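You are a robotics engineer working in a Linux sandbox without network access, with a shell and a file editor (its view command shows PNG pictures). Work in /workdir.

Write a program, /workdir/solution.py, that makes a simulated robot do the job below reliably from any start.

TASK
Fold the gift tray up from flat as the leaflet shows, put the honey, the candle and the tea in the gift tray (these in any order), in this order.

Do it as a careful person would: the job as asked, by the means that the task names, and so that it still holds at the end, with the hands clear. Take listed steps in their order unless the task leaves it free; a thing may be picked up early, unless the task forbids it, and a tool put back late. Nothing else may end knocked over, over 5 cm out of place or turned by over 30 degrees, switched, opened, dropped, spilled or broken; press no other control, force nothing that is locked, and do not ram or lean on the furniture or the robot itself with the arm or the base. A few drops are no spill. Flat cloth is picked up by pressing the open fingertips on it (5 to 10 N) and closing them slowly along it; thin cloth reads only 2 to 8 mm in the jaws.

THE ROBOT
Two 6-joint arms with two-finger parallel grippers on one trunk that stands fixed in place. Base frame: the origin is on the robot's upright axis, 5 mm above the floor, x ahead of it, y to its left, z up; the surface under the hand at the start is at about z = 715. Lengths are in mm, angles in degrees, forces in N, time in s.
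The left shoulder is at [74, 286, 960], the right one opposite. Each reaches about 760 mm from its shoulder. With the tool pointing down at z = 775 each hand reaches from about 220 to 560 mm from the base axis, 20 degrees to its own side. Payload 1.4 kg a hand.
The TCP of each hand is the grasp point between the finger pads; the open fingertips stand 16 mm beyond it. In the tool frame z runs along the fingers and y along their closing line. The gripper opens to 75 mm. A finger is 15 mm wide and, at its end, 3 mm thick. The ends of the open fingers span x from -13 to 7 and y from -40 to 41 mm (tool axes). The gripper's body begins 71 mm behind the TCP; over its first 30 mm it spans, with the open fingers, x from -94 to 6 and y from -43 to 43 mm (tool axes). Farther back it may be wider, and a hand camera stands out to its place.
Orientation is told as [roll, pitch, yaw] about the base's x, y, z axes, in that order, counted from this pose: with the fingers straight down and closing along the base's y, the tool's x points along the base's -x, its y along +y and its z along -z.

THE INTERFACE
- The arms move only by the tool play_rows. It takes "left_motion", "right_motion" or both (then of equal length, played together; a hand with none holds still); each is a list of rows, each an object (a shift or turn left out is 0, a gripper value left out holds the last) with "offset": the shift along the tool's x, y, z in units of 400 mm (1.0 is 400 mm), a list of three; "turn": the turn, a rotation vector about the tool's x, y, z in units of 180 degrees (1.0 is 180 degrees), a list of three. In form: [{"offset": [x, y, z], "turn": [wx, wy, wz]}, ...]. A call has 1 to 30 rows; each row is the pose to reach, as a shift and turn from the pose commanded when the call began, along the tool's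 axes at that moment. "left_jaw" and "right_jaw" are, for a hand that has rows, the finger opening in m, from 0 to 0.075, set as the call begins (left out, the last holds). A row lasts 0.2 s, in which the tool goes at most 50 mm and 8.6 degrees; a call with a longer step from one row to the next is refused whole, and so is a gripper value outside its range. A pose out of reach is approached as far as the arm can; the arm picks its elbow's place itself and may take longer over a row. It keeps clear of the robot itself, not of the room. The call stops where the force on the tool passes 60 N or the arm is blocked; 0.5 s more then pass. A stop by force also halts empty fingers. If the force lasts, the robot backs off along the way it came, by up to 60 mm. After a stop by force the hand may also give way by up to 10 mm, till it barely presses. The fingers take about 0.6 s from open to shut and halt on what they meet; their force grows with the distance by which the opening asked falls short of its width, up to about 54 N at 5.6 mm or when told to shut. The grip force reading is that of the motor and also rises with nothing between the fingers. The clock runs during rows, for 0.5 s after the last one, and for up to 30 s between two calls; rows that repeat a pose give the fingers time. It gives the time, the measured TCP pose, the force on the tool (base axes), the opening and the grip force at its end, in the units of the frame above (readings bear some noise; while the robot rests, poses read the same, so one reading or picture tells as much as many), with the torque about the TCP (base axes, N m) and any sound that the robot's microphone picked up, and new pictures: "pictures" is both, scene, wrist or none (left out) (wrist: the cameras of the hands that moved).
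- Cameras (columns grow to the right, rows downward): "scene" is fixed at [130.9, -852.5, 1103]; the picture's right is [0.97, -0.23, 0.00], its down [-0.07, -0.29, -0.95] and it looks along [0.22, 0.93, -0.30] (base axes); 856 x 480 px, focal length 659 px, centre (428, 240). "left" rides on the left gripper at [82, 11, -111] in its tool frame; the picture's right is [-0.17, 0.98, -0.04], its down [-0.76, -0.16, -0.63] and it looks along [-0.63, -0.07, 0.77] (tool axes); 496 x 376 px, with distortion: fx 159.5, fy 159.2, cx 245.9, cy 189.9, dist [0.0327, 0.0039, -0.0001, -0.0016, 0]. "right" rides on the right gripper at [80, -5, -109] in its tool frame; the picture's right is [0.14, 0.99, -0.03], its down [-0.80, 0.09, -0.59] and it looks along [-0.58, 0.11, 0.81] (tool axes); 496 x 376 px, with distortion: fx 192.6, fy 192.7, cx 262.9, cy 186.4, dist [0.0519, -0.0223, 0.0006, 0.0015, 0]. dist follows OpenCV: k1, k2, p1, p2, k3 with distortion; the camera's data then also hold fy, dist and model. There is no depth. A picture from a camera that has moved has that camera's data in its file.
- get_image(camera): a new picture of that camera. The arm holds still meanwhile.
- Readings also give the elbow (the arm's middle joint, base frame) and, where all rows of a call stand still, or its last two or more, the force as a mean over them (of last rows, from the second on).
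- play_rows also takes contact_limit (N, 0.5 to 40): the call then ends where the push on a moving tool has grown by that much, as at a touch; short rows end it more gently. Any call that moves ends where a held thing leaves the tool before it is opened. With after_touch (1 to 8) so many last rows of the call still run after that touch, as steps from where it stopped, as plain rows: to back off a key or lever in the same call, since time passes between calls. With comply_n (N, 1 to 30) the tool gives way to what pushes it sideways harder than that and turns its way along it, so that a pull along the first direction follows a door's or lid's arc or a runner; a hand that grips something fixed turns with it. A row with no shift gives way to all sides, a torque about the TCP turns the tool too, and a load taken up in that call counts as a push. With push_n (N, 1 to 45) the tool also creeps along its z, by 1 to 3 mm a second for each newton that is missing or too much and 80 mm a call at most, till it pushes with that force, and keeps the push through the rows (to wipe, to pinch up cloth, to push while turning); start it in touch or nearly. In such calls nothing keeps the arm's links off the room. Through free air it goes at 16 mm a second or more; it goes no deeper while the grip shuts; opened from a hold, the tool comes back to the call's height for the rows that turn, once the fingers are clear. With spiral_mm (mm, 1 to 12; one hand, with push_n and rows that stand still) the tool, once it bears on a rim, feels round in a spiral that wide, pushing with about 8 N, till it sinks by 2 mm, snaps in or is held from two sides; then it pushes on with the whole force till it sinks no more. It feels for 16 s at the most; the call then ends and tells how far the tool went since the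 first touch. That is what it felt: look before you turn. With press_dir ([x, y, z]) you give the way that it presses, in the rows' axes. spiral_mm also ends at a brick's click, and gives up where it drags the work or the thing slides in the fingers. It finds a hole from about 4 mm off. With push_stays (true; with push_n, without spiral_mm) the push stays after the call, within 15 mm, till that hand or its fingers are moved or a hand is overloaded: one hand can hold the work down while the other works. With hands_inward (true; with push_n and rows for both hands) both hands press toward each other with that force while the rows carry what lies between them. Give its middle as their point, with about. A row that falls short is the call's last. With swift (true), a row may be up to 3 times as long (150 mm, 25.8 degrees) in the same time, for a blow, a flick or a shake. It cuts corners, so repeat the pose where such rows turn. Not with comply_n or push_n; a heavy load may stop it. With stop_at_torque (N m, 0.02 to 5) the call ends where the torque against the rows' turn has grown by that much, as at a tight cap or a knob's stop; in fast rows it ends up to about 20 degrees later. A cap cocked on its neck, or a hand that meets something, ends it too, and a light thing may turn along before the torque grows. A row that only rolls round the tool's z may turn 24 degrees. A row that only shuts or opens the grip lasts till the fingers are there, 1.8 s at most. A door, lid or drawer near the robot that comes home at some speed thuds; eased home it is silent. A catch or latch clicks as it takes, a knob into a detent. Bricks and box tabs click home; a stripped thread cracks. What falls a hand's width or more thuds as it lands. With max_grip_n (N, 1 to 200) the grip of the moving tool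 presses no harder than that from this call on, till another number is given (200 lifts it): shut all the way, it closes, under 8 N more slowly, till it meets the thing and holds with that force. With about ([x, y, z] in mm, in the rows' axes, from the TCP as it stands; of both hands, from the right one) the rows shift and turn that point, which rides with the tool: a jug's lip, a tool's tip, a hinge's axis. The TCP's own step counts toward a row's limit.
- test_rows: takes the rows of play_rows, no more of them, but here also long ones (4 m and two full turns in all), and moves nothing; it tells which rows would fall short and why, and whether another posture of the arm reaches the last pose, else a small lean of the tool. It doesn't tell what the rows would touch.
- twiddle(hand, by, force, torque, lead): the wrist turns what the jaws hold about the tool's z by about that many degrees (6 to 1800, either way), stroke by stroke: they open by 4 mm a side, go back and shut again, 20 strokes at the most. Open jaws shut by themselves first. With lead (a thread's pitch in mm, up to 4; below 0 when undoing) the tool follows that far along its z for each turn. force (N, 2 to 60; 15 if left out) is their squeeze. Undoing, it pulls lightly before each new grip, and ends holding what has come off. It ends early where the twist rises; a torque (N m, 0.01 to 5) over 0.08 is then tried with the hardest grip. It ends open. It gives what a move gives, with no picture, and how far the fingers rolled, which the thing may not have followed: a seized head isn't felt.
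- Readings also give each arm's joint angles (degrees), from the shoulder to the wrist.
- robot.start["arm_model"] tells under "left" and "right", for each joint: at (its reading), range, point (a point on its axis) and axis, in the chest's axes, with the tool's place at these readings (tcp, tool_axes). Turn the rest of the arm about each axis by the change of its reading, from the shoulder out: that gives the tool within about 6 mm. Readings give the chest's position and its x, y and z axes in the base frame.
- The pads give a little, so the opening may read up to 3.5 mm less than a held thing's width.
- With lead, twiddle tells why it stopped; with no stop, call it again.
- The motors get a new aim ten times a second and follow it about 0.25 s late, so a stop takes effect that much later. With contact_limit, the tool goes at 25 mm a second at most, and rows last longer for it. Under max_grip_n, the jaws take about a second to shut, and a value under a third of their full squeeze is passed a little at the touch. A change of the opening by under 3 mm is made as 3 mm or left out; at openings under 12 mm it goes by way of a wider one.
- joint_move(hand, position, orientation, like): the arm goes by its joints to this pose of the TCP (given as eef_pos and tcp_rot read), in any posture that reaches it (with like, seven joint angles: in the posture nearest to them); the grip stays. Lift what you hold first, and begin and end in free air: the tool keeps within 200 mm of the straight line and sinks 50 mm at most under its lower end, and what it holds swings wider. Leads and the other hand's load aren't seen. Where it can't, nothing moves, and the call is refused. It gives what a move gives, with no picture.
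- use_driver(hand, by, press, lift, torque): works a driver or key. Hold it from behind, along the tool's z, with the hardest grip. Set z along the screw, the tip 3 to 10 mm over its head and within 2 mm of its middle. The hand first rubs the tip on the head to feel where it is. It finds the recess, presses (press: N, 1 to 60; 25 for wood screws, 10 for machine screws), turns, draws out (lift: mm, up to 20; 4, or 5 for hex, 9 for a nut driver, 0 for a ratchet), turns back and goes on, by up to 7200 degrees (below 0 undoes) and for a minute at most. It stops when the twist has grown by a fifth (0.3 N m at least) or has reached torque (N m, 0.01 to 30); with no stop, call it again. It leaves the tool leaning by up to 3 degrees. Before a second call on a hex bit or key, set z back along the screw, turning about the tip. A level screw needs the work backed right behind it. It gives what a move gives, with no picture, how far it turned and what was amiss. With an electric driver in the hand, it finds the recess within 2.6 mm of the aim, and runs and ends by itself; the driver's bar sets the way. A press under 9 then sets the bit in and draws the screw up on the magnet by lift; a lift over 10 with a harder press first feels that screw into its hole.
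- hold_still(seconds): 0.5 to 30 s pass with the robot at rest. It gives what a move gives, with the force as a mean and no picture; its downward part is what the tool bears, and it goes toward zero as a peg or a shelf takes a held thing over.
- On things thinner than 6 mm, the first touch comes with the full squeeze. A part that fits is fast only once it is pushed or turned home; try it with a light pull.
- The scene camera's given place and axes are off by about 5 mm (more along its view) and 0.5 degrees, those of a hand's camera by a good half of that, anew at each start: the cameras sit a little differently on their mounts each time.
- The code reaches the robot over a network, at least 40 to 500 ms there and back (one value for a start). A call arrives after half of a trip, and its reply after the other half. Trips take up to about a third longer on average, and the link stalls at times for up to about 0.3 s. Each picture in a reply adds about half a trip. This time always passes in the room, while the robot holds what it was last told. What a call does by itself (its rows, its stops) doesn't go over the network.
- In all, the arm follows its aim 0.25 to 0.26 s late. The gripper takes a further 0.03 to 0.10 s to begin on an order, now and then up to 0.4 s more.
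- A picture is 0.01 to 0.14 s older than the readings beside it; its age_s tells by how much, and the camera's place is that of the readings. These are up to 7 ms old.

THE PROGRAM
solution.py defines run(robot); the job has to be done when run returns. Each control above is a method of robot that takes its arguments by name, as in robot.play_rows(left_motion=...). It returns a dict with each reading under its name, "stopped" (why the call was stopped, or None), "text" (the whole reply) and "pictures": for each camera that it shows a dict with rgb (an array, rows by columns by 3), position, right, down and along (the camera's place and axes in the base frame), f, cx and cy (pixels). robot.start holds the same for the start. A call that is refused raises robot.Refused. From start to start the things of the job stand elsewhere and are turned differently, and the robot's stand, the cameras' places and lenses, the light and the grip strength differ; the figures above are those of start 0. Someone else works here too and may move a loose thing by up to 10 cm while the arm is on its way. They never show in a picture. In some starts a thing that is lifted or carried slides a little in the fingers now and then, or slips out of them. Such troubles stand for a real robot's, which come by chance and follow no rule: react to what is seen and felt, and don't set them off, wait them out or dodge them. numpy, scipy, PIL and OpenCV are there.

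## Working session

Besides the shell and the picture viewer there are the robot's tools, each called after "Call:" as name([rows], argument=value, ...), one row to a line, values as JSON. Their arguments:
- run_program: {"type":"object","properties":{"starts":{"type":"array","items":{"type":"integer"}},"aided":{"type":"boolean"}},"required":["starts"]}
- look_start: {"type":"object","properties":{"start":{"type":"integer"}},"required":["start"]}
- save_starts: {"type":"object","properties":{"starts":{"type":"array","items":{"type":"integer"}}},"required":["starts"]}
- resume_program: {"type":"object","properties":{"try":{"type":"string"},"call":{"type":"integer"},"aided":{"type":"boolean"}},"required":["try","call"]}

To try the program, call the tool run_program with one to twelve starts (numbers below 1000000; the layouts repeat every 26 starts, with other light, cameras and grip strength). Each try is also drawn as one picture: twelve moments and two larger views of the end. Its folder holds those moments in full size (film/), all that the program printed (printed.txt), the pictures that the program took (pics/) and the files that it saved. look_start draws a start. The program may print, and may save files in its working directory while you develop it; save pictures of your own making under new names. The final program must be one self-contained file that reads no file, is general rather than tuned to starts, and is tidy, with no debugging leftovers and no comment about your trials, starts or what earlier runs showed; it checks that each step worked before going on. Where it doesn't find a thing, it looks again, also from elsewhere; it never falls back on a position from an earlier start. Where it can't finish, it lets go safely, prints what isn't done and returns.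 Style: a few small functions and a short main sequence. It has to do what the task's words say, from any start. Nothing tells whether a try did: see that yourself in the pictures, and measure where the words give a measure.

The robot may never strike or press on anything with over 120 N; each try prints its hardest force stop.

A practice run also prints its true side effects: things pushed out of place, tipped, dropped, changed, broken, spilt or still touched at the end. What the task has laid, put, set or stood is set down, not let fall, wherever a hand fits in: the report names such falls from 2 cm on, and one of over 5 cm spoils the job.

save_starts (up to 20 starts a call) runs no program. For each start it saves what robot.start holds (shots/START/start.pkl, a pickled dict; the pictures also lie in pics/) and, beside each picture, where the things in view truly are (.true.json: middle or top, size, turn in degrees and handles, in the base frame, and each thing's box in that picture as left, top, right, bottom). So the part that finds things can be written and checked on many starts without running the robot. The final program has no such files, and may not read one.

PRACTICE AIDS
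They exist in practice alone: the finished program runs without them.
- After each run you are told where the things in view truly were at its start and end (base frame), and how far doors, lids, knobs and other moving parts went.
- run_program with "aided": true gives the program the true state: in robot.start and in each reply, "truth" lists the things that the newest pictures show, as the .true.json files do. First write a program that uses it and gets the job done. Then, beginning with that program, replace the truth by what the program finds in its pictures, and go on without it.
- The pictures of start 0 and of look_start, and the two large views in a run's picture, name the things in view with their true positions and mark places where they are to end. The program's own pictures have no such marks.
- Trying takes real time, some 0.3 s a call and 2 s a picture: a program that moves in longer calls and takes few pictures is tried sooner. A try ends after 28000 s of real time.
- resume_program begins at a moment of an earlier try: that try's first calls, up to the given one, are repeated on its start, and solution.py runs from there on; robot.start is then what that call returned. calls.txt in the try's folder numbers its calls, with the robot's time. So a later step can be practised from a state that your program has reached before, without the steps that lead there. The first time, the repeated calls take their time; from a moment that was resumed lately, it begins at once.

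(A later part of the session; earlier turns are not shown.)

```bash
cd /workdir && wc -l src/* && cat mk.sh lg.sh ed.py && cat src/1_geometry.py src/2_arm.py
```

```text
   84 src/1_geometry.py
  205 src/2_arm.py
  133 src/3_model.py
  236 src/4_vision.py
  136 src/5_bench.py
  129 src/5_look.py
  237 src/6_strokes.py
  115 src/7_fold.py
  132 src/8_pack.py
   20 src/9_main.py
   71 src/debug.py
   34 src/state.py
 1532 total
# usage: mk.sh [HELP(0/1)] [RESUME] [experiment file] ; mk.sh final
cd /workdir
cat src/[1-9]_*.py > solution.py
[ "$1" = final ] && exit
printf '\n\nHELP = %s; RESUME = "%s"\n' "${1:-0}" "$2" >> solution.py
cat src/state.py src/debug.py $3 >> solution.py
python3 -c "import solution"
# usage: lg.sh run from to  (prints log lines between call numbers, dropping unchanged angles)
python3 - "$@" <<'P'
import sys,glob,re
f=sorted(glob.glob('/workdir/runs/%s*/log.txt'%sys.argv[1].replace('.','_start')))[0]; a,b=int(sys.argv[2]),int(sys.argv[3]); last={}; n=0
for l in open(f):
    l=l.rstrip(); m=re.match(r'\s*[.#](\d+)',l)
    if m: n=int(m.group(1))
    if l.startswith('   .'):
        def r(m):
            k,v=m.groups(); same=last.get(k)==v; last[k]=v; return '' if same else m.group(0)
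        l=re.sub(r' ([A-Z]+)=([-,\d]+)',r,l)
    elif ' track ' in l: l=re.sub(r' [A-Z]+=-?\d+[+-][0-3]\b','',l)
    if a<=n<=b: print(re.sub(r' +',' ',l).replace('[ ','[')[:190])
P
def sub(f, old, new, count=1):
    f='/workdir/src/'+f; s=open(f).read()
    assert old in s, (f, old[:60])
    open(f,'w').write(s.replace(old,new) if count==0 else s.replace(old,new,count))
def cut(f, start, end, new):
    f='/workdir/src/'+f; s=open(f).read(); a=s.index(start); b=s.index(end,a) if end else len(s)
    open(f,'w').write(s[:a]+new+s[b:])
"""Fold the gift tray up from flat, then stand the honey, the candle and the tea in it.

Lengths are in mm, angles in degrees and forces in N. A pose is a 4 x 4 matrix in the base frame.
"""
from contextlib import suppress
from functools import partial
from itertools import islice, product

import cv2
import numpy as np
from numpy.linalg import inv, norm
from scipy.optimize import least_squares
from scipy.spatial.transform import Rotation


class Setback(Exception):
    """A step did not go as planned: look again and try it anew."""


class GivenUp(Exception):
    """A step has failed too often."""


# ---------------------------------------------------------------- geometry

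UP = np.array([0.0, 0.0, 1.0])
FINGERS_DOWN = np.diag([-1.0, 1.0, -1.0])


def sin(angle):
    return np.sin(np.radians(angle))


def cos(angle):
    return np.cos(np.radians(angle))


def bearing(v):
    return np.degrees(np.arctan2(v[1], v[0]))


def pose(shift=(0, 0, 0), turn=(0, 0, 0)):
    """The pose with this origin and this rotation vector."""
    T = np.eye(4)
    T[:3, :3], T[:3, 3] = cv2.Rodrigues(np.radians(np.array(turn, float)))[0], shift
    return T


def twist(x):
    return pose(x[:3], x[3:6])


def rotvec(T):
    return np.degrees(Rotation.from_matrix(T[:3, :3]).as_rotvec())


def apply(T, points):
    return np.asarray(points, float) @ T[:3, :3].T + T[:3, 3]


def raised(T, height):
    return pose((0, 0, height)) @ T


def distance(A, B):
    return norm(A[:3, 3] - B[:3, 3])


def blend(A, B, s):
    step = inv(A) @ B
    return A @ pose(s * step[:3, 3], s * rotvec(step))


def steps(A, B, mm, degrees):
    return max(1, int(np.ceil(max(distance(A, B) / mm, norm(rotvec(inv(A) @ B)) / degrees))))


def hand(tip, heading, lean=(0, 0)):
    """Fingers down at tip, their sloping side towards heading, the wrist leaning by (x, y) degrees."""
    T = pose(tip, (-lean[1], lean[0], 0)) @ pose(turn=(0, 0, heading))
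    T[:3, :3] = T[:3, :3] @ FINGERS_DOWN
    return T


# ---------------------------------------------------------------- the arms

JOINTS = [0, 1, 3, 4, 5, 6]
STIFFNESS = np.radians([80e3, 80e3, 80e3, 40e3, 10e3, 10e3])  # of the motors, N mm a degree
FLEX = np.array([0.12, 0.11, 0.09, 0.1, 0.37, 0.45]) / 1000  # beyond the motors, degrees a N mm
TIP = pose((1, 0, 16))
# Balls that fill a finger (x, z, radius) and the palm, wrist and camera (x, y, z, radius), from the fingertips.
FINGER = np.array([(4, -2, 2), (3, -14, 2.5), (3, -28, 3.3), (0, -42, 6), (-3, -56, 9), (-6, -70, 12), (-5, -2, 2),
                   (-15, -14, 2.5), (-26, -28, 3.3), (-36, -42, 5), (-50, -56, 6), (-70, -68, 7), (-88, -74, 7)])
PALM = np.array([(x, y, -92, 12) for x in (-85, -58, -32, -5) for y in (-31, 0, 31)]
                + [(-45, 0, z, 31) for z in (-130, -158, -186)] + [(50, 0, -118, 10), (95, 0, -132, 22)])


def forward(side, q):
    """The TCP's pose, the joints' axes and a point on each of them."""
    links = [((60, 300 * side, 960), (0, 0, -side)), ((20.1, 0, 0), (0, 1, 0)), ((0, 0, 264), (0, 1, 0)),
             ((-60, 0, 245), (0, 1, 0)), ((0, 0, 74.4), (-side, 0, 0)), ((0, 0, 0), (0, 0, -side))]
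    T, axes, points = np.eye(4), [], []
    for (offset, axis), angle in zip(links, q - np.array([0, 0, 0, 0, 90, 0])):
        T = T @ pose(offset, np.multiply(axis, angle))
        axes.append(T[:3, :3] @ axis)
        points.append(T[:3, 3])
    return T @ pose((44, 0, 166)), np.array(axes), np.array(points)


def inverse(side, T):
    """The joint angles for a pose of the TCP; out of reach, the elbow comes out straight."""
    wrist = apply(T, (-44, 0, -166)) - (60, 300 * side, 960)
    R = pose(turn=(0, 0, -bearing(wrist))) @ T
    pitch = bearing((R[2, 2], R[0, 2])) % 360
    r, z = norm(wrist[:2]) - 20.1 - 74.4 * sin(pitch), wrist[2] - 74.4 * cos(pitch)
    upper, fore = 264, np.hypot(60, 245)
    bend = np.degrees(np.arccos(np.clip((r * r + z * z - upper ** 2 - fore ** 2) / (2 * upper * fore), -1, 1)))
    shoulder = bearing((z, r)) - bearing((upper + fore * cos(bend), fore * sin(bend)))
    elbow = bend + bearing((245, 60))
    return np.array([-side * bearing(wrist), shoulder, elbow, pitch - shoulder - elbow,
                     90 + side * bearing((norm(R[1, :2]), R[1, 2])), -side * bearing((R[1, 1], R[1, 0]))])


def fingers(width):
    x, z, r = FINGER.T
    return np.vstack([np.c_[x, side * (width / 2 + r), z, r] for side in (1, -1)])


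class Key:
    """A pose on a stroke, with the opening there and the push (force, moment) that the fingertips exert.

    jaw is the opening asked for, if less than width. With rest=0 the move flows on into the next key.
    load is the item in the jaws, placed from the fingertips.
    """

    def __init__(self, T, width=0, push=(0, 0, 0), jaw=None, grip=200, rest=1, speed=60, exact=False, load=None):
        self.T, self.width, self.push, self.load = T, width, np.r_[push, 0.0, 0.0, 0.0][:6], load
        self.jaw, self.grip = width if jaw is None else jaw, grip
        self.rest, self.speed, self.exact = rest, speed, exact


class Arm:
    """One soft arm: takes true fingertip poses and allows for its joints' errors, sag and friction."""

    def __init__(self, robot, name):
        self.robot, self.name, self.side = robot, name, 1 if name == "left" else -1
        self.foot = pose((60, 300 * self.side, 920))
        self.limits = np.array(robot.start["arm_model"][name]["range"])[JOINTS]
        self.limits[2, 0] = 25
        self.error = np.zeros(18)  # of the joints' zeros, the foot's pose and the camera's pose
        self.clicks, self.adrift = 0, True
        self.note(robot.start)
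        self.take_up()
        self.mount = inv(self.reading @ TIP) @ camera_pose(robot.start["pictures"][name])

    def note(self, reply):
        turn = Rotation.from_euler("xyz", reply[self.name + "_tcp_rot"], degrees=True).as_rotvec()
        self.reading = pose(reply[self.name + "_eef_pos"], np.degrees(turn)) @ hand((0, 0, 0), 0)
        self.q = inverse(self.side, self.reading)
        self.width = reply[self.name + "_gripper_width"]
        self.clicks += reply.get("text", "").count("click")
        self.reply = reply

    def take_up(self):
        """Take the pose that is read for the one commanded."""
        self.sent, self.goal, self.motor = self.reading, self.q, self.q
        self.sense, self.trim, self.push = np.zeros(6), np.zeros(6), np.zeros(6)

    def anchor(self):
        """In free air, command the pose that is read, so that later rows start from a known pose."""
        reply = self.robot.joint_move(hand=self.name, position=self.reply[self.name + "_eef_pos"],
                                      orientation=self.reply[self.name + "_tcp_rot"],
                                      like=self.reply[self.name + "_joint angles"])
        self.take_up()
        self.note(reply)
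        self.adrift = False

    def let_go(self, height):
        """Open a little and rise straight up to this height, from wherever a stop has left the hand."""
        for rise in (0, 1):
            with suppress(Setback):
                T = self.target()
                self.follow([Key(raised(T, rise * max(0, height - T[2, 3])), self.width + 12 * (1 - rise))])
        self.anchor()

    def torque(self, q, push, point=TIP):
        T, axes, points = forward(self.side, q)
        return np.cross(axes, (T @ point)[:3, 3] - points) @ push[:3] + axes @ push[3:]

    def sag(self, q):
        return FLEX * self.torque(q, np.array([0, 0, -15, 0, 0, 0]), pose((-35, 0, -130)))

    def stance(self, error):
        return self.foot @ twist(error[6:12]) @ inv(self.foot)

    def tip(self, q, error=None):
        """Where the fingertips truly are when the joints read q."""
        error = self.error if error is None else error
        return self.stance(error) @ forward(self.side, q + error[:6] + self.sag(q))[0] @ TIP

    def eye(self, q, error):
        return self.tip(q, error) @ self.mount @ twist(error[12:])

    def posture(self, T):
        """The true joint angles with the fingertips at T."""
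        return inverse(self.side, inv(self.stance(self.error)) @ T @ inv(TIP))

    def joints(self, T):
        q = self.posture(T) - self.error[:6]
        return q - self.sag(q)

    def margin(self, T):
        q = self.posture(T) - self.error[:6]
        return min((q - self.limits[:, 0]).min(), (self.limits[:, 1] - q).min())

    def target(self):
        return self.tip(self.goal)

    def here(self):
        return self.tip(self.q - FLEX * self.torque(self.q, self.push))

    def bears_on(self, T):
        return self.push.any() and steps(self.target(), T, 15, 8) == 1

    def balls(self, T, width, load=None):
        """Balls that fill the fingers, palm, wrist, camera, wrist motor and forearm, in that order, and the load."""
        _, axes, points = forward(self.side, self.posture(T))
        body = np.vstack([fingers(width), PALM])
        body[:, :3] = apply(T, body[:, :3])
        motor = [(*(points[4] + self.side * axes[4] * s), 31) for s in (40, 72)]
        forearm = [(*p, 38) for p in np.linspace(points[3], points[2], 6)]
        return np.vstack([body, motor, forearm] + [(*p, 0) for p in (apply(T, load.corners()) if load else [])])

    def command(self, q, push):
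        """The TCP pose to ask for, so that the joints come to rest at q under this push."""
        torque = self.torque(q, push)
        motor = q + FLEX * torque
        self.sense = np.clip(self.sense + (motor - self.motor) / 0.1, -1, 1)
        self.goal, self.push, self.motor = q, push, motor
        points = forward(self.side, q)[2]
        friction = np.array([0.4, norm((points[4] - points[1])[:2]) / 300, 0.8, 0.7, 0.62, 0.62])
        return forward(self.side, motor + self.sense * friction + self.trim + torque / STIFFNESS)[0]

    def play(self, track, jaw=None, grip=None):
        """Go through a list of (joint angles, push), one row or more for each."""
        poses = [self.sent]
        for q, push in track:
            A, B = poses[-1], self.command(q, push)
            n = steps(A, B, 48, 8.3)
            poses += [blend(A, B, (i + 1) / n) for i in range(n)]
        for i in range(1, len(poses), 30):
            shifts = inv(self.sent) @ np.array(poses[i:i + 30])
            call = {self.name + "_motion": [{"offset": (T[:3, 3] / 400).tolist(), "turn": (rotvec(T) / 180).tolist()}
                                            for T in shifts]}
            if jaw is not None:
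                call.update({self.name + "_jaw": float(np.clip(jaw, 0, 75)) / 1000, "max_grip_n": grip})
            self.note(self.robot.play_rows(**call))
            self.sent = poses[i:i + 30][-1]
            if self.reply["stopped"] or "out of reach" in self.reply["text"]:
                self.take_up()
                self.adrift = True
                raise Setback(self.reply["stopped"] or "the %s arm fell short of a pose" % self.name)

    def follow(self, keys):
        """Move through the keys in straight lines."""
        track, T, push = [], self.target(), self.push
        for key in keys:
            n = steps(T, key.T, key.speed / 5, min(key.speed / 12, 7))
            for i in range(1, n + key.rest + 1):
                share = min(1, i / min(3, n + key.rest))
                track.append((self.joints(blend(T, key.T, min(1, i / n))), push + share * (key.push - push)))
            T, push = key.T, key.push
            if key.rest:
                self.play(track, key.jaw, key.grip)
                track = []
            if key.exact:
                self.settle()

    def settle(self):
        """Work off what friction has left between the goal and the reading."""
        for _ in range(3):
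            if distance(self.here(), self.target()) > 1.2:
                miss = self.motor - self.q
                short = miss * self.sense > 0
                self.trim = np.clip(self.trim + np.where(short, miss, 0), -1, 1)
                self.sense = np.where(~short & (np.abs(miss) > 0.1), 0.8 * np.sign(miss), self.sense)
                self.play([(self.goal, self.push)] * 2)
```

```bash
cd /workdir && cat src/3_model.py src/4_vision.py
```

```text
# ---------------------------------------------------------------- the things

def crease(angle, reach, z=0):
    """A hinge's frame: y along the crease, the panel lying towards -x."""
    return pose(turn=(0, 0, angle)) @ pose((-reach, 0, z))


class Panel:
    """A piece of the blank: the panel it hangs on, its hinge, its outline and which of its edges are cut."""

    def __init__(self, parent, hinge, outline, cuts):
        self.parent, self.hinge = parent, hinge
        self.corners = np.array([(x, y, z) for x, y in outline for z in (-1.5, 1.5)])
        self.cuts = []
        for i in cuts:
            face = self.corners[2 * i:2 * i + 4]
            normal = np.cross(face[2] - face[0], UP)
            self.cuts.append((face, normal * np.sign(normal @ (face[0] - self.corners.mean(0)))))


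def blank():
    """The panels round the base; the tray's x points to the back wall and its y to the left end."""
    def strip(length, near, far):
        return [(0, near), (-length, far), (-length, -far), (0, -near)]

    ear = np.array([(0, 51.8), (-38, 48.8), (-63.4, 35.5), (-63.4, 5), (0, 2)])
    panels = {wall: Panel(None, crease(angle, 66.5, 1.5), strip(53.5, 100, 100), [1]) for wall, angle in zip(WALLS, (0, 180))}
    for end, s in ENDS.items():
        panels[end + " front ear"] = Panel("front wall", crease(-90 * s, 100), ear * (1, -s), [0, 1, 2])
        panels[end + " back ear"] = Panel("back wall", crease(90 * s, 100), ear * (1, s), [0, 1, 2])
        panels[end + " outer"] = Panel(None, crease(-90 * s, 103.3, 1.5), strip(53, 67.5, 67.5), [0, 2])
        panels[end + " top"] = Panel(end + " outer", crease(0, 53), strip(6.9, 64, 64), [])
        panels[end + " inner"] = Panel(end + " top", crease(0, 6.9), strip(52.2, 64, 61.5), [0, 1, 2])
    return panels


WALLS = ("front wall", "back wall")
ENDS = {"left": 1, "right": -1}
PANELS = blank()
BASE = np.array(list(product((-66.5, 66.5), (-103.3, 103.3), (3,))))
SLOT = np.array(list(product((21, 49), (95, 99.5), (3,))))
HALF_HEART = np.array([(x, y, 3) for x, y in [(13.5, 0), (18.1, 5.4), (20.3, 10), (20.4, 16), (16.5, 23.7),
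                                              (11.6, 26.9), (5.9, 27.9), (-2, 25.3), (-10.4, 18.4), (-28.3, 0)]])


def family(name):
    """A panel and all that hang on it."""
    return [name] + [m for n, panel in PANELS.items() if panel.parent == name for m in family(n)]


class Solid:
    """A box about the origin of T; radius rounds it out sideways, so that a thin one is a cylinder."""

    def __init__(self, T, half, radius=0):
        self.T, self.half, self.radius = T, np.array(half, float), radius

    def moved(self, T):
        return Solid(T, self.half, self.radius)

    def footing(self):
        """The level frame under its middle; its y axis is level however it lies."""
        return pose((*self.T[:2, 3], self.corners()[:, 2].min()), (0, 0, bearing(self.T[:3, 1]) - 90))

    def postures(self, footing):
        """The ways it may lie there, upright first."""
        turned = [self.moved(pose(turn=turn)) for turn in ((0, 0, 0), (0, 90, 0))]
        turned += [] if self.radius else [Solid(np.eye(4), self.half[[0, 2, 1]])]
        return [solid.moved(footing @ inv(solid.footing()) @ solid.T) for solid in turned]

    def gap(self, balls):
        def outside(d):
            return norm(np.maximum(d, 0), axis=1) + np.minimum(d.max(1), 0)

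        d = np.abs((balls[:, :3] - self.T[:3, 3]) @ self.T[:3, :3]) - self.half
        return (outside(np.c_[outside(d[:, :2]) - self.radius, d[:, 2]]) - balls[:, 3]).min()

    def corners(self):
        angles = np.arange(9, 360, 18)
        ring = np.c_[cos(angles), sin(angles), 0 * angles]
        ring = ring * self.radius + np.sign(ring) * self.half
        return apply(self.T, np.vstack([ring + UP * self.half, ring - UP * self.half]))


def box_round(T, points):
    return Solid(T @ pose((points.min(0) + points.max(0)) / 2), np.ptp(points, axis=0) / 2)


TRUNK = Solid(pose((-14, 0, 812)), (186, 425, 33))


class Tray:
    """The pose of the base and the angle of each crease. facing tells which way round the printed heart lies."""

    def __init__(self, T, angles=None, facing=1):
        self.T, self.angles, self.facing = T, angles or dict.fromkeys(PANELS, 0.0), facing

    def moved(self, T):
        return Tray(T, dict(self.angles), self.facing)

    def bent(self, angles):
        return Tray(self.T, {**self.angles, **angles}, self.facing)

    def standing(self):
        return [wall for wall in WALLS if self.angles[wall] > 62]

    def hinge(self, name):
        return self.frame(PANELS[name].parent) @ PANELS[name].hinge

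    def frame(self, name):
        return self.T if name is None else self.hinge(name) @ pose(turn=(0, self.angles[name], 0))

    def rim(self, names=PANELS):
        """Points along the edges of the named panels."""
        return np.vstack([apply(self.frame(n), np.vstack(np.linspace(PANELS[n].corners[:-2:2], PANELS[n].corners[2::2], 9)))
                          for n in names])

    def solids(self, skip=(), above=8):
        frames = [(self.frame(name), panel.corners) for name, panel in PANELS.items() if name not in skip]
        return [box_round(T, P) for T, P in frames if apply(T, P)[:, 2].max() > self.T[2, 3] + above]

    def shapes(self, eye):
        """(convex patch, how red it is) as seen from eye, from the lowest to the highest."""
        shapes = [(BASE, 1)] + [(HALF_HEART * (self.facing, s, 1), 0) for s in (1, -1)]
        shapes += [(SLOT * (a, b, 1), 0.3) for a, b in product((1, -1), repeat=2)]
        shapes = [(apply(self.T, P), value) for P, value in shapes]
        frames = [(self.frame(name), panel) for name, panel in PANELS.items()]
        for T, panel in sorted(frames, key=lambda f: apply(f[0], f[1].corners)[:, 2].max()):
            shapes.append((apply(T, panel.corners), 1))
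            seen_from = (eye - T[:3, 3]) @ T[:3, :3]
            shapes += [(apply(T, face), 0) for face, normal in panel.cuts if normal @ (seen_from - face[0]) > 0]
        return shapes


# ---------------------------------------------------------------- seeing

CELL = 5
GRID = np.dstack(np.mgrid[50:900:CELL, -700:700:CELL])


def camera_pose(picture):
    T = pose(picture["position"])
    T[:3, :3] = Rotation.from_matrix(np.transpose([picture[k] for k in ("right", "down", "along")])).as_matrix()
    return T


def blur(image, sigma):
    return cv2.GaussianBlur(np.float32(image), (0, 0), sigma)


def ramp(value, low, high):
    return np.clip((value - low) / (high - low), 0, 1)


class View:
    """An undistorted picture from the pose T. covers hide parts of it; the patches tops are mostly table and card."""

    def __init__(self, picture, T, covers, tops):
        self.T = T
        self.K = np.array([[picture["f"], 0, picture["cx"] - 0.5],
                           [0, picture.get("fy", picture["f"]), picture["cy"] - 0.5], [0, 0, 1]])
        rgb = np.float32(picture["rgb"])
        rgb = cv2.undistort(np.dstack([rgb, np.ones_like(rgb[..., 0])]), self.K, np.float64(picture.get("dist", [0] * 5)))
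        self.rgb, self.size = rgb[..., :3], np.array(rgb.shape[1::-1])
        self.hidden = np.maximum(rgb[..., 3] < 0.99, self.draw([(P, 1) for P in covers]))
        self.sort_colours(tops)

    def sort_colours(self, tops):
        """Balance the colours so that the table is grey, then rate each pixel from 0 to 1 for each colour."""
        def redness(rgb):
            r, g, b = cv2.split(rgb)
            return (r - g - 0.7 * np.maximum(g - b, 0)) / (r + 80)

        top = self.draw([(P, 1) for P in tops]) > self.hidden
        top |= top.sum() < 2000
        red = redness(self.rgb)
        table = top & (red < max(0.6 * np.percentile(red[top], 90), np.percentile(red[top], 10), 0.17))
        self.balanced = self.rgb * np.float32(65 / (1 + np.median(self.rgb[table], axis=0)))
        r, g, b = cv2.split(self.balanced)
        red = redness(self.balanced)
        self.red = ramp(red / np.median(np.r_[red[top & (red > 0.1)], [0.25] * 200]), 0.2, 0.8)
        self.yellow = ramp((np.minimum(r, (r + g) / 2) - b) / (g + 80), 0.12, 0.26) * (1 - self.red)
        self.green = ramp((g - np.maximum(r, b)) / (g + 80), 0.03, 0.08) * (1 - self.yellow)
        self.bright = ramp(g, 90, 125) * (1 - self.red)

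    def pixels(self, P):
        return (P / np.maximum(P[..., 2:], 1)) @ self.K[:2].T

    def draw(self, shapes, scale=1):
        """Paint (convex body, value) pairs as the camera would see them, at 1 / scale of its size."""
        size, M = self.size // scale, inv(self.T)
        canvas = np.zeros(3 * size[::-1], np.uint8)
        for points, value in shapes:
            P = apply(M, points)
            if P[:, 2].min() < 5:
                a, b = P[P[:, 2] >= 5][:, None], P[P[:, 2] < 5]
                P = np.vstack([a[:, 0], *(a + (b - a) * (a[..., 2:] - 5) / (a[..., 2:] - b[:, 2:]))])
            if len(P):
                corners = np.int32((self.pixels(P) + 0.5) * 24 / scale - 3.5)
                cv2.fillConvexPoly(canvas, cv2.convexHull(corners), int(255 * value), shift=3)
        return cv2.resize(canvas, size.tolist(), interpolation=cv2.INTER_AREA) / np.float32(255)

    def shows(self, points):
        """How far each point is in sight, from 0 to 1."""
        uv = np.float32(np.clip(self.pixels(apply(inv(self.T), points)), -9, 9999))
        return cv2.remap(np.float32(1 - self.hidden), uv[None], None, cv2.INTER_LINEAR)[0]

    def overhead(self, image, z):
        """The image laid out on the level z of the grid, and where that is in sight."""
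        P = apply(inv(self.T), np.dstack([GRID, np.full(GRID.shape[:2], z)]))
        seen = np.float32(np.dstack([image * (1 - self.hidden), 1 - self.hidden]))
        return cv2.remap(seen, np.float32(np.clip(self.pixels(P), -9, 9999)), None, cv2.INTER_LINEAR)


class Evidence:
    """What a view says about where a thing shows: not where it is hidden, nor where look-alikes are."""

    def __init__(self, view, seen, hidden, alike, maybe=0):
        self.view = view
        low = seen * (1 - view.hidden) * (1 - view.draw([(P, 1) for P in alike]))
        high = np.minimum(1, seen + maybe + view.hidden + view.draw([(P, 1) for P in hidden]))
        self.bounds = {s: [blur(cv2.resize(np.float32(b), (view.size // s).tolist(), interpolation=cv2.INTER_AREA), 1)
                           for b in (low, high)] for s in (1, 2, 4, 8)}

    def miss(self, shapes, scale):
        drawn = blur(self.view.draw(shapes, scale), 1)
        return (drawn - np.clip(drawn, *self.bounds[scale])).ravel()


def refine(miss, spread, scales):
    """The changes (mm or degrees, expected within spread) that make miss(changes, scale) least, coarse to fine."""
    x, prior = np.zeros(len(spread)), 6 / np.square(spread)
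    for scale in scales:
        for _ in range(6):
            J = np.array([miss(x + d, scale) - miss(x - d, scale) for d in np.eye(len(x)) * scale / 2]) / scale
            step = np.linalg.solve(J @ J.T + np.diag(prior), J @ miss(x, scale) + prior * x)
            x -= step
            if np.abs(step).max() < 0.25 * scale:
                break
    return x


def tray_miss(evidence, tray, scale):
    return evidence.miss(tray.shapes(evidence.view.T[:3, 3]), scale)


def best_tray(evidence, trays, scale):
    return min(trays, key=lambda tray: norm(tray_miss(evidence, tray, scale)))


def fit_tray(evidence, tray, spread, creases, scales):
    """Fit the tray's pose and the creases, each given with its spread."""
    def changed(x):
        return tray.moved(tray.T @ twist(x)).bent({n: tray.angles[n] + d for n, d in zip(creases, x[6:])})

    return changed(refine(lambda x, s: tray_miss(evidence, changed(x), s), [*spread, *creases.values()], scales))


def seek_creases(evidence, tray, name):
    """The likeliest angles of a panel that has been worked on and of those that hang on it."""
    if "outer" in name:
        grid = product(range(0, 101, 10), range(0, 91, 15), (0, 30, 60, 90, 110))
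        return best_tray(evidence, (tray.bent(dict(zip(family(name), angles))) for angles in grid), 2)
    for member in 2 * family(name):
        tray = best_tray(evidence, (tray.bent({member: a}) for a in range(-40 * ("ear" in member), 125, 4)), 2)
    return tray


def seek_tray(evidence, tray, reach, swivel):
    """The tray's likeliest place within this shift and turn."""
    shifts, turns = np.arange(-reach, reach + 1, 30), np.arange(-swivel, swivel + 1, 15)
    return best_tray(evidence, (tray.moved(tray.T @ pose((x, y, 0), (0, 0, a)))
                                for x, y, a in product(shifts, shifts, turns)), 8)


def misfit(view, shapes, miss):
    """The share of a thing's image and its near surround that disagrees with the picture."""
    drawn = view.draw(shapes, 2)
    in_sight = 1 - cv2.resize(np.float32(view.hidden), drawn.shape[::-1])
    return np.square(miss)[blur(drawn, 3).ravel() > 0.02].sum() / (1 + (drawn * in_sight).sum())


def tray_misfit(evidence, tray):
    return misfit(evidence.view, tray.shapes(evidence.view.T[:3, 3]), tray_miss(evidence, tray, 2))


def level(T):
    return pose(T[:3, 3], (0, 0, bearing(T[:3, 0])))


def mean_map(views, colour, heights):
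    """How much of the colour the views show, on average, over each cell of the grid."""
    total = sum(view.overhead(colour(view), z) for view in views for z in heights) / len(heights)
    return total[..., 0] / (total[..., 1] + 0.5)


def find_leaflet(views, tray):
    """The leaflet as a slab that leans back from its foot, the bright edge behind the tray."""
    card = [(Solid(tray.T, (120, 215, 0), 35).corners(), 1)]
    paper = mean_map(views, lambda view: view.bright + view.red * (1 - view.draw(card)), [tray.T[2, 3]])
    found = []
    for angle in range(-60, 61, 2):
        F = pose(tray.T[:3, 3], (0, 0, angle))
        P = apply(F, np.stack(np.mgrid[90:330:CELL, -550:550:CELL, 0:1], -1)[:, :, 0])
        turned = cv2.remap(np.float32(paper), np.float32(P[..., 1::-1] - GRID[0, 0, ::-1]) / CELL, None, cv2.INTER_LINEAR)
        strip, side = cv2.blur(turned, (420 // CELL, 3)), cv2.blur(turned, (5, 9))
        ends = np.roll(side, 39, 1) + np.roll(side, -39, 1) - np.roll(side, 46, 1) - np.roll(side, -46, 1)
        score = (np.roll(strip, -2, 0) - np.roll(strip, 2, 0) + 0.2 * np.roll(ends, -5, 0))[4:-6, 50:-50]
        found.append((score.max(), angle, *P[4:-6, 50:-50].reshape(-1, 3)[score.argmax()]))
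    _, angle, *foot = max(found)
    return Solid(pose(foot, (0, 0, angle)) @ pose(turn=(0, 36.7, 0)) @ pose((10, 0, 150)), (10, 215, 150))


def item_evidence(view, others, tray):
    """Items stand out from the table and the card; where other things show, the picture tells nothing."""
    bodies = [thing.corners() for thing in others]
    walls = [panel.corners() for panel in tray.solids()]
    heart = apply(tray.T, Solid(np.eye(4), (30, 30, 3)).corners())
    return Evidence(view, np.max([view.yellow, view.green, view.bright], 0), bodies + walls, bodies + walls + [heart])


def item_miss(evidence, item, scale):
    """All of the colour has to lie on the item and all of its top has to show it; its sides may be labelled or dark."""
    P = item.corners()
    whole, top = (evidence.miss([(points, 1)], scale) for points in (P, P[P[:, 2] > P[:, 2].max() - 5]))
    return np.minimum(whole, 0.3 * whole) + 0.7 * np.maximum(top, 0)


def fit_item(evidences, item, loose):
    """Fit an item's place and turn, and if loose the size of a standing one; gives the item and its misfit."""
    def changed(x):
        grown = np.r_[x, 0, 0, 0][3:6] / 2
        T = footing @ pose((x[0], x[1], grown[2]), (0, 0, 3 * x[2])) @ inv(footing) @ item.T
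        return Solid(T, item.half + UP * grown, item.radius + grown[0]) if item.radius else Solid(T, item.half + grown)

    def miss(x, scale):
        return np.concatenate([item_miss(e, changed(x), scale) for e in evidences]) / len(evidences) ** 0.5

    footing = item.footing()
    item = changed(refine(miss, (30, 30, 10, 2, 0.7, 3)[:6 if loose else 3], (4, 2, 1)))
    return item, np.median([misfit(e.view, [(item.corners(), 1)], item_miss(e, item, 2)) for e in evidences])


def find_item(views, model, others, tray, new):
    """An item like model that is none of the others, or None. Round items are yellow and the box is green.

    A new one stands upright and is of unknown size; one that has gone astray may lie on its side.
    """
    def colour(view):
        return (view.yellow if model.radius else view.green) * (1 - view.draw([(t.corners(), 1) for t in others]))

    def error(guess, scale=2):
        return sum(norm(item_miss(e, guess, scale)) ** 2 for e in evidences)

    z = tray.T[2, 3]
    votes = mean_map(views, colour, z + np.array([20, 40, 55]))
    score = blur(votes, 2) - 2 * blur(votes, 14)
    for _ in range(4):
        cell = np.unravel_index(score.argmax(), score.shape)
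        guesses = list(zip(*(model.postures(pose((*GRID[cell], z), (0, 0, a))) for a in range(0, 180, 20))))
        evidences = [item_evidence(view, others, tray) for view in views if view.shows(guesses[0][0].corners()).mean() > 0.6]
        if score[cell] > 0.08 and evidences:
            fits = [fit_item(evidences, min(turns, key=error), new) for turns in guesses[:1 if new else 3]]
            item, share = min(fits, key=lambda fit: error(fit[0], 1))
            if share < 0.15 and np.abs(item.half - model.half).max() * new < 10 and abs(item.radius - model.radius) < 6:
                return item
        score[norm(GRID - GRID[cell], axis=2) < 50] = 0
    return None
```

```bash
cd /workdir && cat src/5_bench.py src/5_look.py
```

```text
# ---------------------------------------------------------------- the workplace

CUBE = np.array(list(product((1, -1), repeat=3)))


def rest_pose(arm):
    return hand((290, 345 * arm.side, 930), 0)


def towards_foot(arm, T, lean):
    """A lean of the wrist towards the arm's own foot, which lengthens the reach."""
    way = (arm.foot - T)[:2, 3]
    return lean * way / norm(way)


class Bench:
    """The robot and what it knows of the things on the table."""

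    def __init__(self, robot):
        self.robot = robot
        self.arms = [Arm(robot, name) for name in ENDS]
        self.tray, self.things = Tray(pose((380, 0, 720))), {}
        self.tabs = {end + " outer": 0 for end in ENDS}  # how many have clicked into their slots
        self.astray = {}  # items that are no longer where they were last seen
        self.brink = None  # an upright plane behind which there surely is table

    def other(self, arm):
        return self.arms[arm is self.arms[0]]

    def clearance(self, arm, keys, tray, skip, rival):
        """How safely the arm passes these keys: 0 is barely, 1 is with ease. skip names what it may touch."""
        score = min(arm.margin(key.T) for key in keys) / 8
        if score < 0:
            return score - 5
        B = np.vstack([arm.balls(key.T, key.width, key.load) for key in keys])
        scores = [1, score, (TRUNK.gap(B) - 10) / 20, ((B[:, 2] - B[:, 3])[B[:, 3] > 4].min() - tray.T[2, 3]) / 8,
                  ((norm(B[:, None, :3] - rival[:, :3], axis=2) - B[:, 3:] - rival[:, 3]).min() - 10) / 20]
        scores += [(thing.gap(B) - 2) / 15 for name, thing in self.things.items() if name not in skip]
        self.why = scores + [min([9] + [(panel.gap(B) + 3) / 8 for panel in tray.solids(skip)])]
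        return min(self.why)

    def choose(self, options, tray, skip=(), rival=None):
        """The best of (cost, arm, stroke) as (clearance, arm, stroke); a stroke gives the keys for a tray.

        The other arm is taken to be at rest unless rival gives its balls.
        """
        best, choice = -np.inf, None
        resting = {self.other(arm): arm.balls(rest_pose(arm), 0) for arm in self.arms}
        for cost, arm, stroke in sorted(options, key=lambda option: option[0]):
            if 1 - cost <= best:
                break
            clearance = self.clearance(arm, stroke(tray), tray, skip, resting[arm] if rival is None else rival)
            if clearance - cost - (clearance < 0) > best:
                best, choice = clearance - cost - (clearance < 0), (clearance, arm, stroke)
        return choice

    def travel(self, arm, key, skip=()):
        """Go to the key by the joints, by a higher way if the straight one is tight."""
        def track(*stops):
            path = []
            for a, b in zip(stops, stops[1:]):
                n = 1 + int(np.abs((b - a) / (3.5, 3.5, 4, 4, 4, 6)).max())
                path += list(np.linspace(a, b, n + 1)[1:])
            return path[:-1] + [end + share * (([start] + path)[-2] - end) for share in (0.4, 0.1, 0, 0)]

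        def higher(q, angle):
            return np.clip(q + (0, -angle, 0, angle, 0, 0), arm.limits[:, 0] + 5, arm.limits[:, 1] - 5)

        def ease(path):
            return self.clearance(arm, [Key(arm.tip(q), key.width, load=key.load) for q in path], self.tray, skip, rival)

        start, end, other = arm.goal, arm.joints(key.T), self.other(arm)
        rival, home = other.balls(other.target(), other.width), arm.joints(rest_pose(arm))
        routes = [track(start, end)] + [track(start, higher(start, a), *via, higher(end, a), end)
                                        for via in ([], [home]) for a in (8, 16, 26)]
        enough = min(0.8, ease([start, end]) - 0.1)
        route = next((r for r in routes if ease(r) >= enough), None) or max(routes, key=ease)
        arm.trim = np.zeros(6)
        arm.play([(q, np.zeros(6)) for q in route], key.jaw, key.grip)

    def release(self, arm):
        """Take the hand off the tray if it is holding it down."""
        if arm.push.any():
            arm.follow([Key(arm.target()), Key(raised(arm.target(), 90), speed=100)])

    def park(self, arm):
        self.release(arm)
        if steps(arm.target(), rest_pose(arm), 20, 10) > 1:
            self.travel(arm, Key(rest_pose(arm)))

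    def recover(self):
        """After a stop: let go, rise clear and take up a known pose again."""
        for arm in self.arms:
            if arm.adrift:
                arm.let_go(self.tray.T[2, 3] + 110)

    def view(self, camera, picture=None, near=None, load=None):
        """What a camera sees now (or saw in picture), with the hands and their load masked."""
        picture = picture or self.robot.get_image(camera=camera)["pictures"][camera]
        T, covers = camera_pose(picture), []
        for arm in self.arms:
            B = arm.balls(arm.here(), arm.width, load if arm.name == camera else None)
            P = B[:, None, :3] + (1.1 * B[:, None, 3:] + 1.5) * (CUBE @ arm.here()[:3, :3].T)
            parts = np.split(P, (13, 26, 38, 41, 43, 45, 51))
            if arm.name == camera:
                T = arm.eye(arm.q, arm.error)
                del parts[4]
            covers += [np.vstack(part) for part in parts if len(part)]
        return View(picture, T, covers, self.tops(near))

    def tops(self, near=None):
        """Where the table is to be expected: round the tray, or round the item near."""
        if near:
            return [Solid(pose((*near.T[:2, 3], self.tray.T[2, 3])), (0, 0, 0), 130).corners()]
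        return [Solid(self.tray.T, (140, 290, 0)).corners()]

    def tray_evidence(self, view):
        bodies = [thing.corners() for thing in self.things.values()]
        return Evidence(view, view.red, bodies, bodies, ramp(blur(view.yellow + view.green, 3), 0.5, 0.7))

    def hover(self, arm, point, height, heading=0, lean=(0, 0)):
        """Bring the arm's camera over a point, as nearly as it can at this height, heading and lean."""
        def stroke(turn, tilt, extra, _):
            T = hand(point, heading + turn, lean + towards_foot(arm, pose(point), tilt))
            return [Key(raised(pose((*towards_foot(arm, T, 2.5 * tilt), 0)) @ T, height + extra))]

        other = self.other(arm)
        options = [(abs(turn) / 150 + tilt / 80 + extra / 250, arm, partial(stroke, turn, tilt, extra))
                   for turn, tilt, extra in product((0, 25, -25, 50, -50), (0, 10, 20, 30, 45), (0, 40, 90))]
        self.release(arm)
        clearance, _, best = self.choose(options, self.tray, (), other.balls(other.target(), other.width))
        if clearance < 0:
            raise Setback("there is no room for the %s hand to look" % arm.name)
        self.travel(arm, best(self.tray)[0])


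# ---------------------------------------------------------------- looking

# Where the left hand looks at the blank from, to learn its errors: x, y, height, heading and lean; the right one mirrors it.
STATIONS = [(0, 150, 190, 0, 0, 0), (-20, 230, 150, 50, 0, 10), (40, 110, 115, 0, -15, 25), (-30, 140, 115, -45, 0, -15),
            (-20, 110, 115, -90, 25, 0), (30, 50, 115, -90, -30, 10), (20, 60, 110, -10, 0, 0)]
ERROR_SPREAD = np.r_[[3] * 6, 3, 3, 3, 1, 1, 1, 2.5, 2.5, 6, 0.4, 0.4, 0.4]
ROUGH = (40, 40, 25, 5, 5, 15)
JAR, CARTON = Solid(np.eye(4), (0, 0, 33), 23), Solid(np.eye(4), (27.5, 20, 37.5))


def sight_blank(bench, view, reach, swivel):
    """The flat blank as this view alone places it, or None."""
    evidence = bench.tray_evidence(view)
    tray = fit_tray(evidence, seek_tray(evidence, bench.tray, reach, swivel), ROUGH, {}, (8, 4, 2))
    tray = best_tray(evidence, [Tray(tray.T, facing=facing) for facing in (1, -1)], 2)
    tray = fit_tray(evidence, tray, ROUGH, {}, (1,))
    fits = tray_misfit(evidence, tray) < 0.06 and view.shows(tray.rim()).mean() > 0.2
    return tray if fits else None


def calibrate(bench, sights):
    """Solve for both arms' errors and the blank's pose from (arm, joints, view, blank as seen)."""
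    def errors(x, arm):
        return x[:18] if arm is bench.arms[0] else x[18:36]

    def placed(x):
        return pose(x[36:39], (0, 0, x[39]))

    def miss(x):
        misses = [view.pixels(apply(inv(arm.eye(q, errors(x, arm))) @ placed(x), P)) - uv for arm, q, view, P, uv in marks]
        return np.r_[x[:36] * 2 / np.tile(ERROR_SPREAD, 2), np.vstack(misses).ravel()]

    marks, rim = [], Tray(np.eye(4)).rim()[::9]
    for arm, q, view, seen in sights:
        P = rim[view.shows(apply(view.T @ seen, rim)) > 0.5]
        marks.append((arm, q, view, P, view.pixels(apply(seen, P))))
    guess = np.r_[bench.arms[0].error, bench.arms[1].error, bench.tray.T[:3, 3], bearing(bench.tray.T[:3, 0])]
    result = least_squares(miss, guess, max_nfev=12)
    for arm in bench.arms:
        arm.error = errors(result.x, arm)
    bench.tray = bench.tray.moved(placed(result.x))
    for _, _, view, seen in sights:
        view.T = bench.tray.T @ inv(seen)
    return np.sqrt(np.mean(result.fun ** 2))


def find_blank(bench):
    """Find the blank and the leaflet roughly, from the first pictures or else from higher up."""
    for camera, spot in [("left", None), ("scene", None), ("right", None), ("left", 100), ("right", -100)]:
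        if spot:
            arm = bench.arms[camera == "right"]
            bench.park(bench.other(arm))
            bench.hover(arm, (340, spot, 720), 220)
        view = bench.view(camera)
        tray = sight_blank(bench, view, 210, 60)
        if tray:
            bench.tray = tray.moved(level(tray.T))
            view.T = bench.tray.T @ inv(tray.T) @ view.T
            view.sort_colours(bench.tops())
            bench.things["leaflet"] = find_leaflet([view, bench.view("scene")], bench.tray)
            return
    raise Setback("the flat tray is not in sight")


def survey(bench):
    """Look at the blank from all stations: this gives the arms' errors and where everything stands."""
    bench.things.clear()
    find_blank(bench)
    sights, facings = [], []
    for arm in bench.arms:
        bench.park(bench.other(arm))
        for x, y, height, heading, *lean in STATIONS:
            bench.hover(arm, bench.tray.T[:3, 3] + (x, y * arm.side, 0), height, heading * arm.side, np.multiply(lean, (1, arm.side)))
            view = bench.view(arm.name)
            tray = sight_blank(bench, view, 30, 0)
            if tray:
                sights.append((arm, arm.q, view, inv(view.T) @ tray.T))
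                facings.append(tray.facing)
                calibrate(bench, sights)
        if sum(sight[0] is arm for sight in sights) < 4 or calibrate(bench, sights) > 3:
            raise Setback("the views of the flat tray do not agree")
    bench.tray.facing = 1 if sum(facings) > 0 else -1
    views = [sight[2] for sight in sights] + [bench.view("scene")]
    bench.things["leaflet"] = find_leaflet(views, bench.tray)
    for name, model in (("tea", CARTON), ("candle", JAR), ("honey", JAR)):
        bench.things[name] = search(bench, model, views, True)
    stout_first = sorted((bench.things["honey"], bench.things["candle"]), key=lambda item: item.half[2] / item.radius)
    bench.things["honey"], bench.things["candle"] = stout_first
    ahead = level(bench.things["leaflet"].T)[:3, 0]
    on_table = np.vstack([bench.tray.rim()] + [thing.corners() for thing in bench.things.values()])
    bench.brink = np.r_[ahead, -(on_table @ ahead).min()]


def search(bench, model, views, new):
    """Find an item in these views, looking from more places as long as it is missing."""
    for x, y, heading in ((330, 330, 20), (330, -330, -20), (480, -280, 0), (480, 280, 0), (400, 0, 0), (400, 0, -50)):
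        item = find_item(views, model, list(bench.things.values()), bench.tray, new)
        if item:
            return item
        arm = bench.arms[y < 0]
        bench.park(bench.other(arm))
        bench.hover(arm, np.array([x, y, bench.tray.T[2, 3]]), 200, heading)
        views.append(bench.view(arm.name))
    raise Setback("an item is not in sight")


def track(bench, arm, worked=None, load=None):
    """Refit the tray to what the hand's camera sees now; worked names a panel that has been moved."""
    evidence = bench.tray_evidence(bench.view(arm.name, load=load))
    for reach in (0, 30, 120):
        tray = seek_tray(evidence, bench.tray, reach, reach // 4)
        for _ in range(2 if worked else 0):
            tray = fit_tray(evidence, seek_creases(evidence, tray, worked), (15, 15, 1, 0.3, 0.3, 6), {}, (4,))
        creases = {name: 8 if worked and name in family(worked) else 3 for name, angle in tray.angles.items() if angle % 90}
        tray = fit_tray(evidence, tray, (15, 15, 1.5, 0.5, 0.5, 6), creases, (4, 2, 1))
        if tray_misfit(evidence, tray) < 0.08 + 0.08 * bool(bench.astray and not load):
            bench.tray = tray.moved(level(tray.T))
            return
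    raise Setback("the tray does not look as expected")


def inspect(bench, arm, worked=None):
    """Look at the tray from straight above, over the panel that has been worked on."""
    tray = bench.tray
    spot = apply(inv(tray.T), tray.hinge(worked)[:3, 3]) * (0.5, 0.8, 0) if worked else (0, 30 * arm.side, 0)
    bench.hover(arm, apply(tray.T, spot), 130, bearing(tray.T[:3, 0]))
    track(bench, arm, worked)
```

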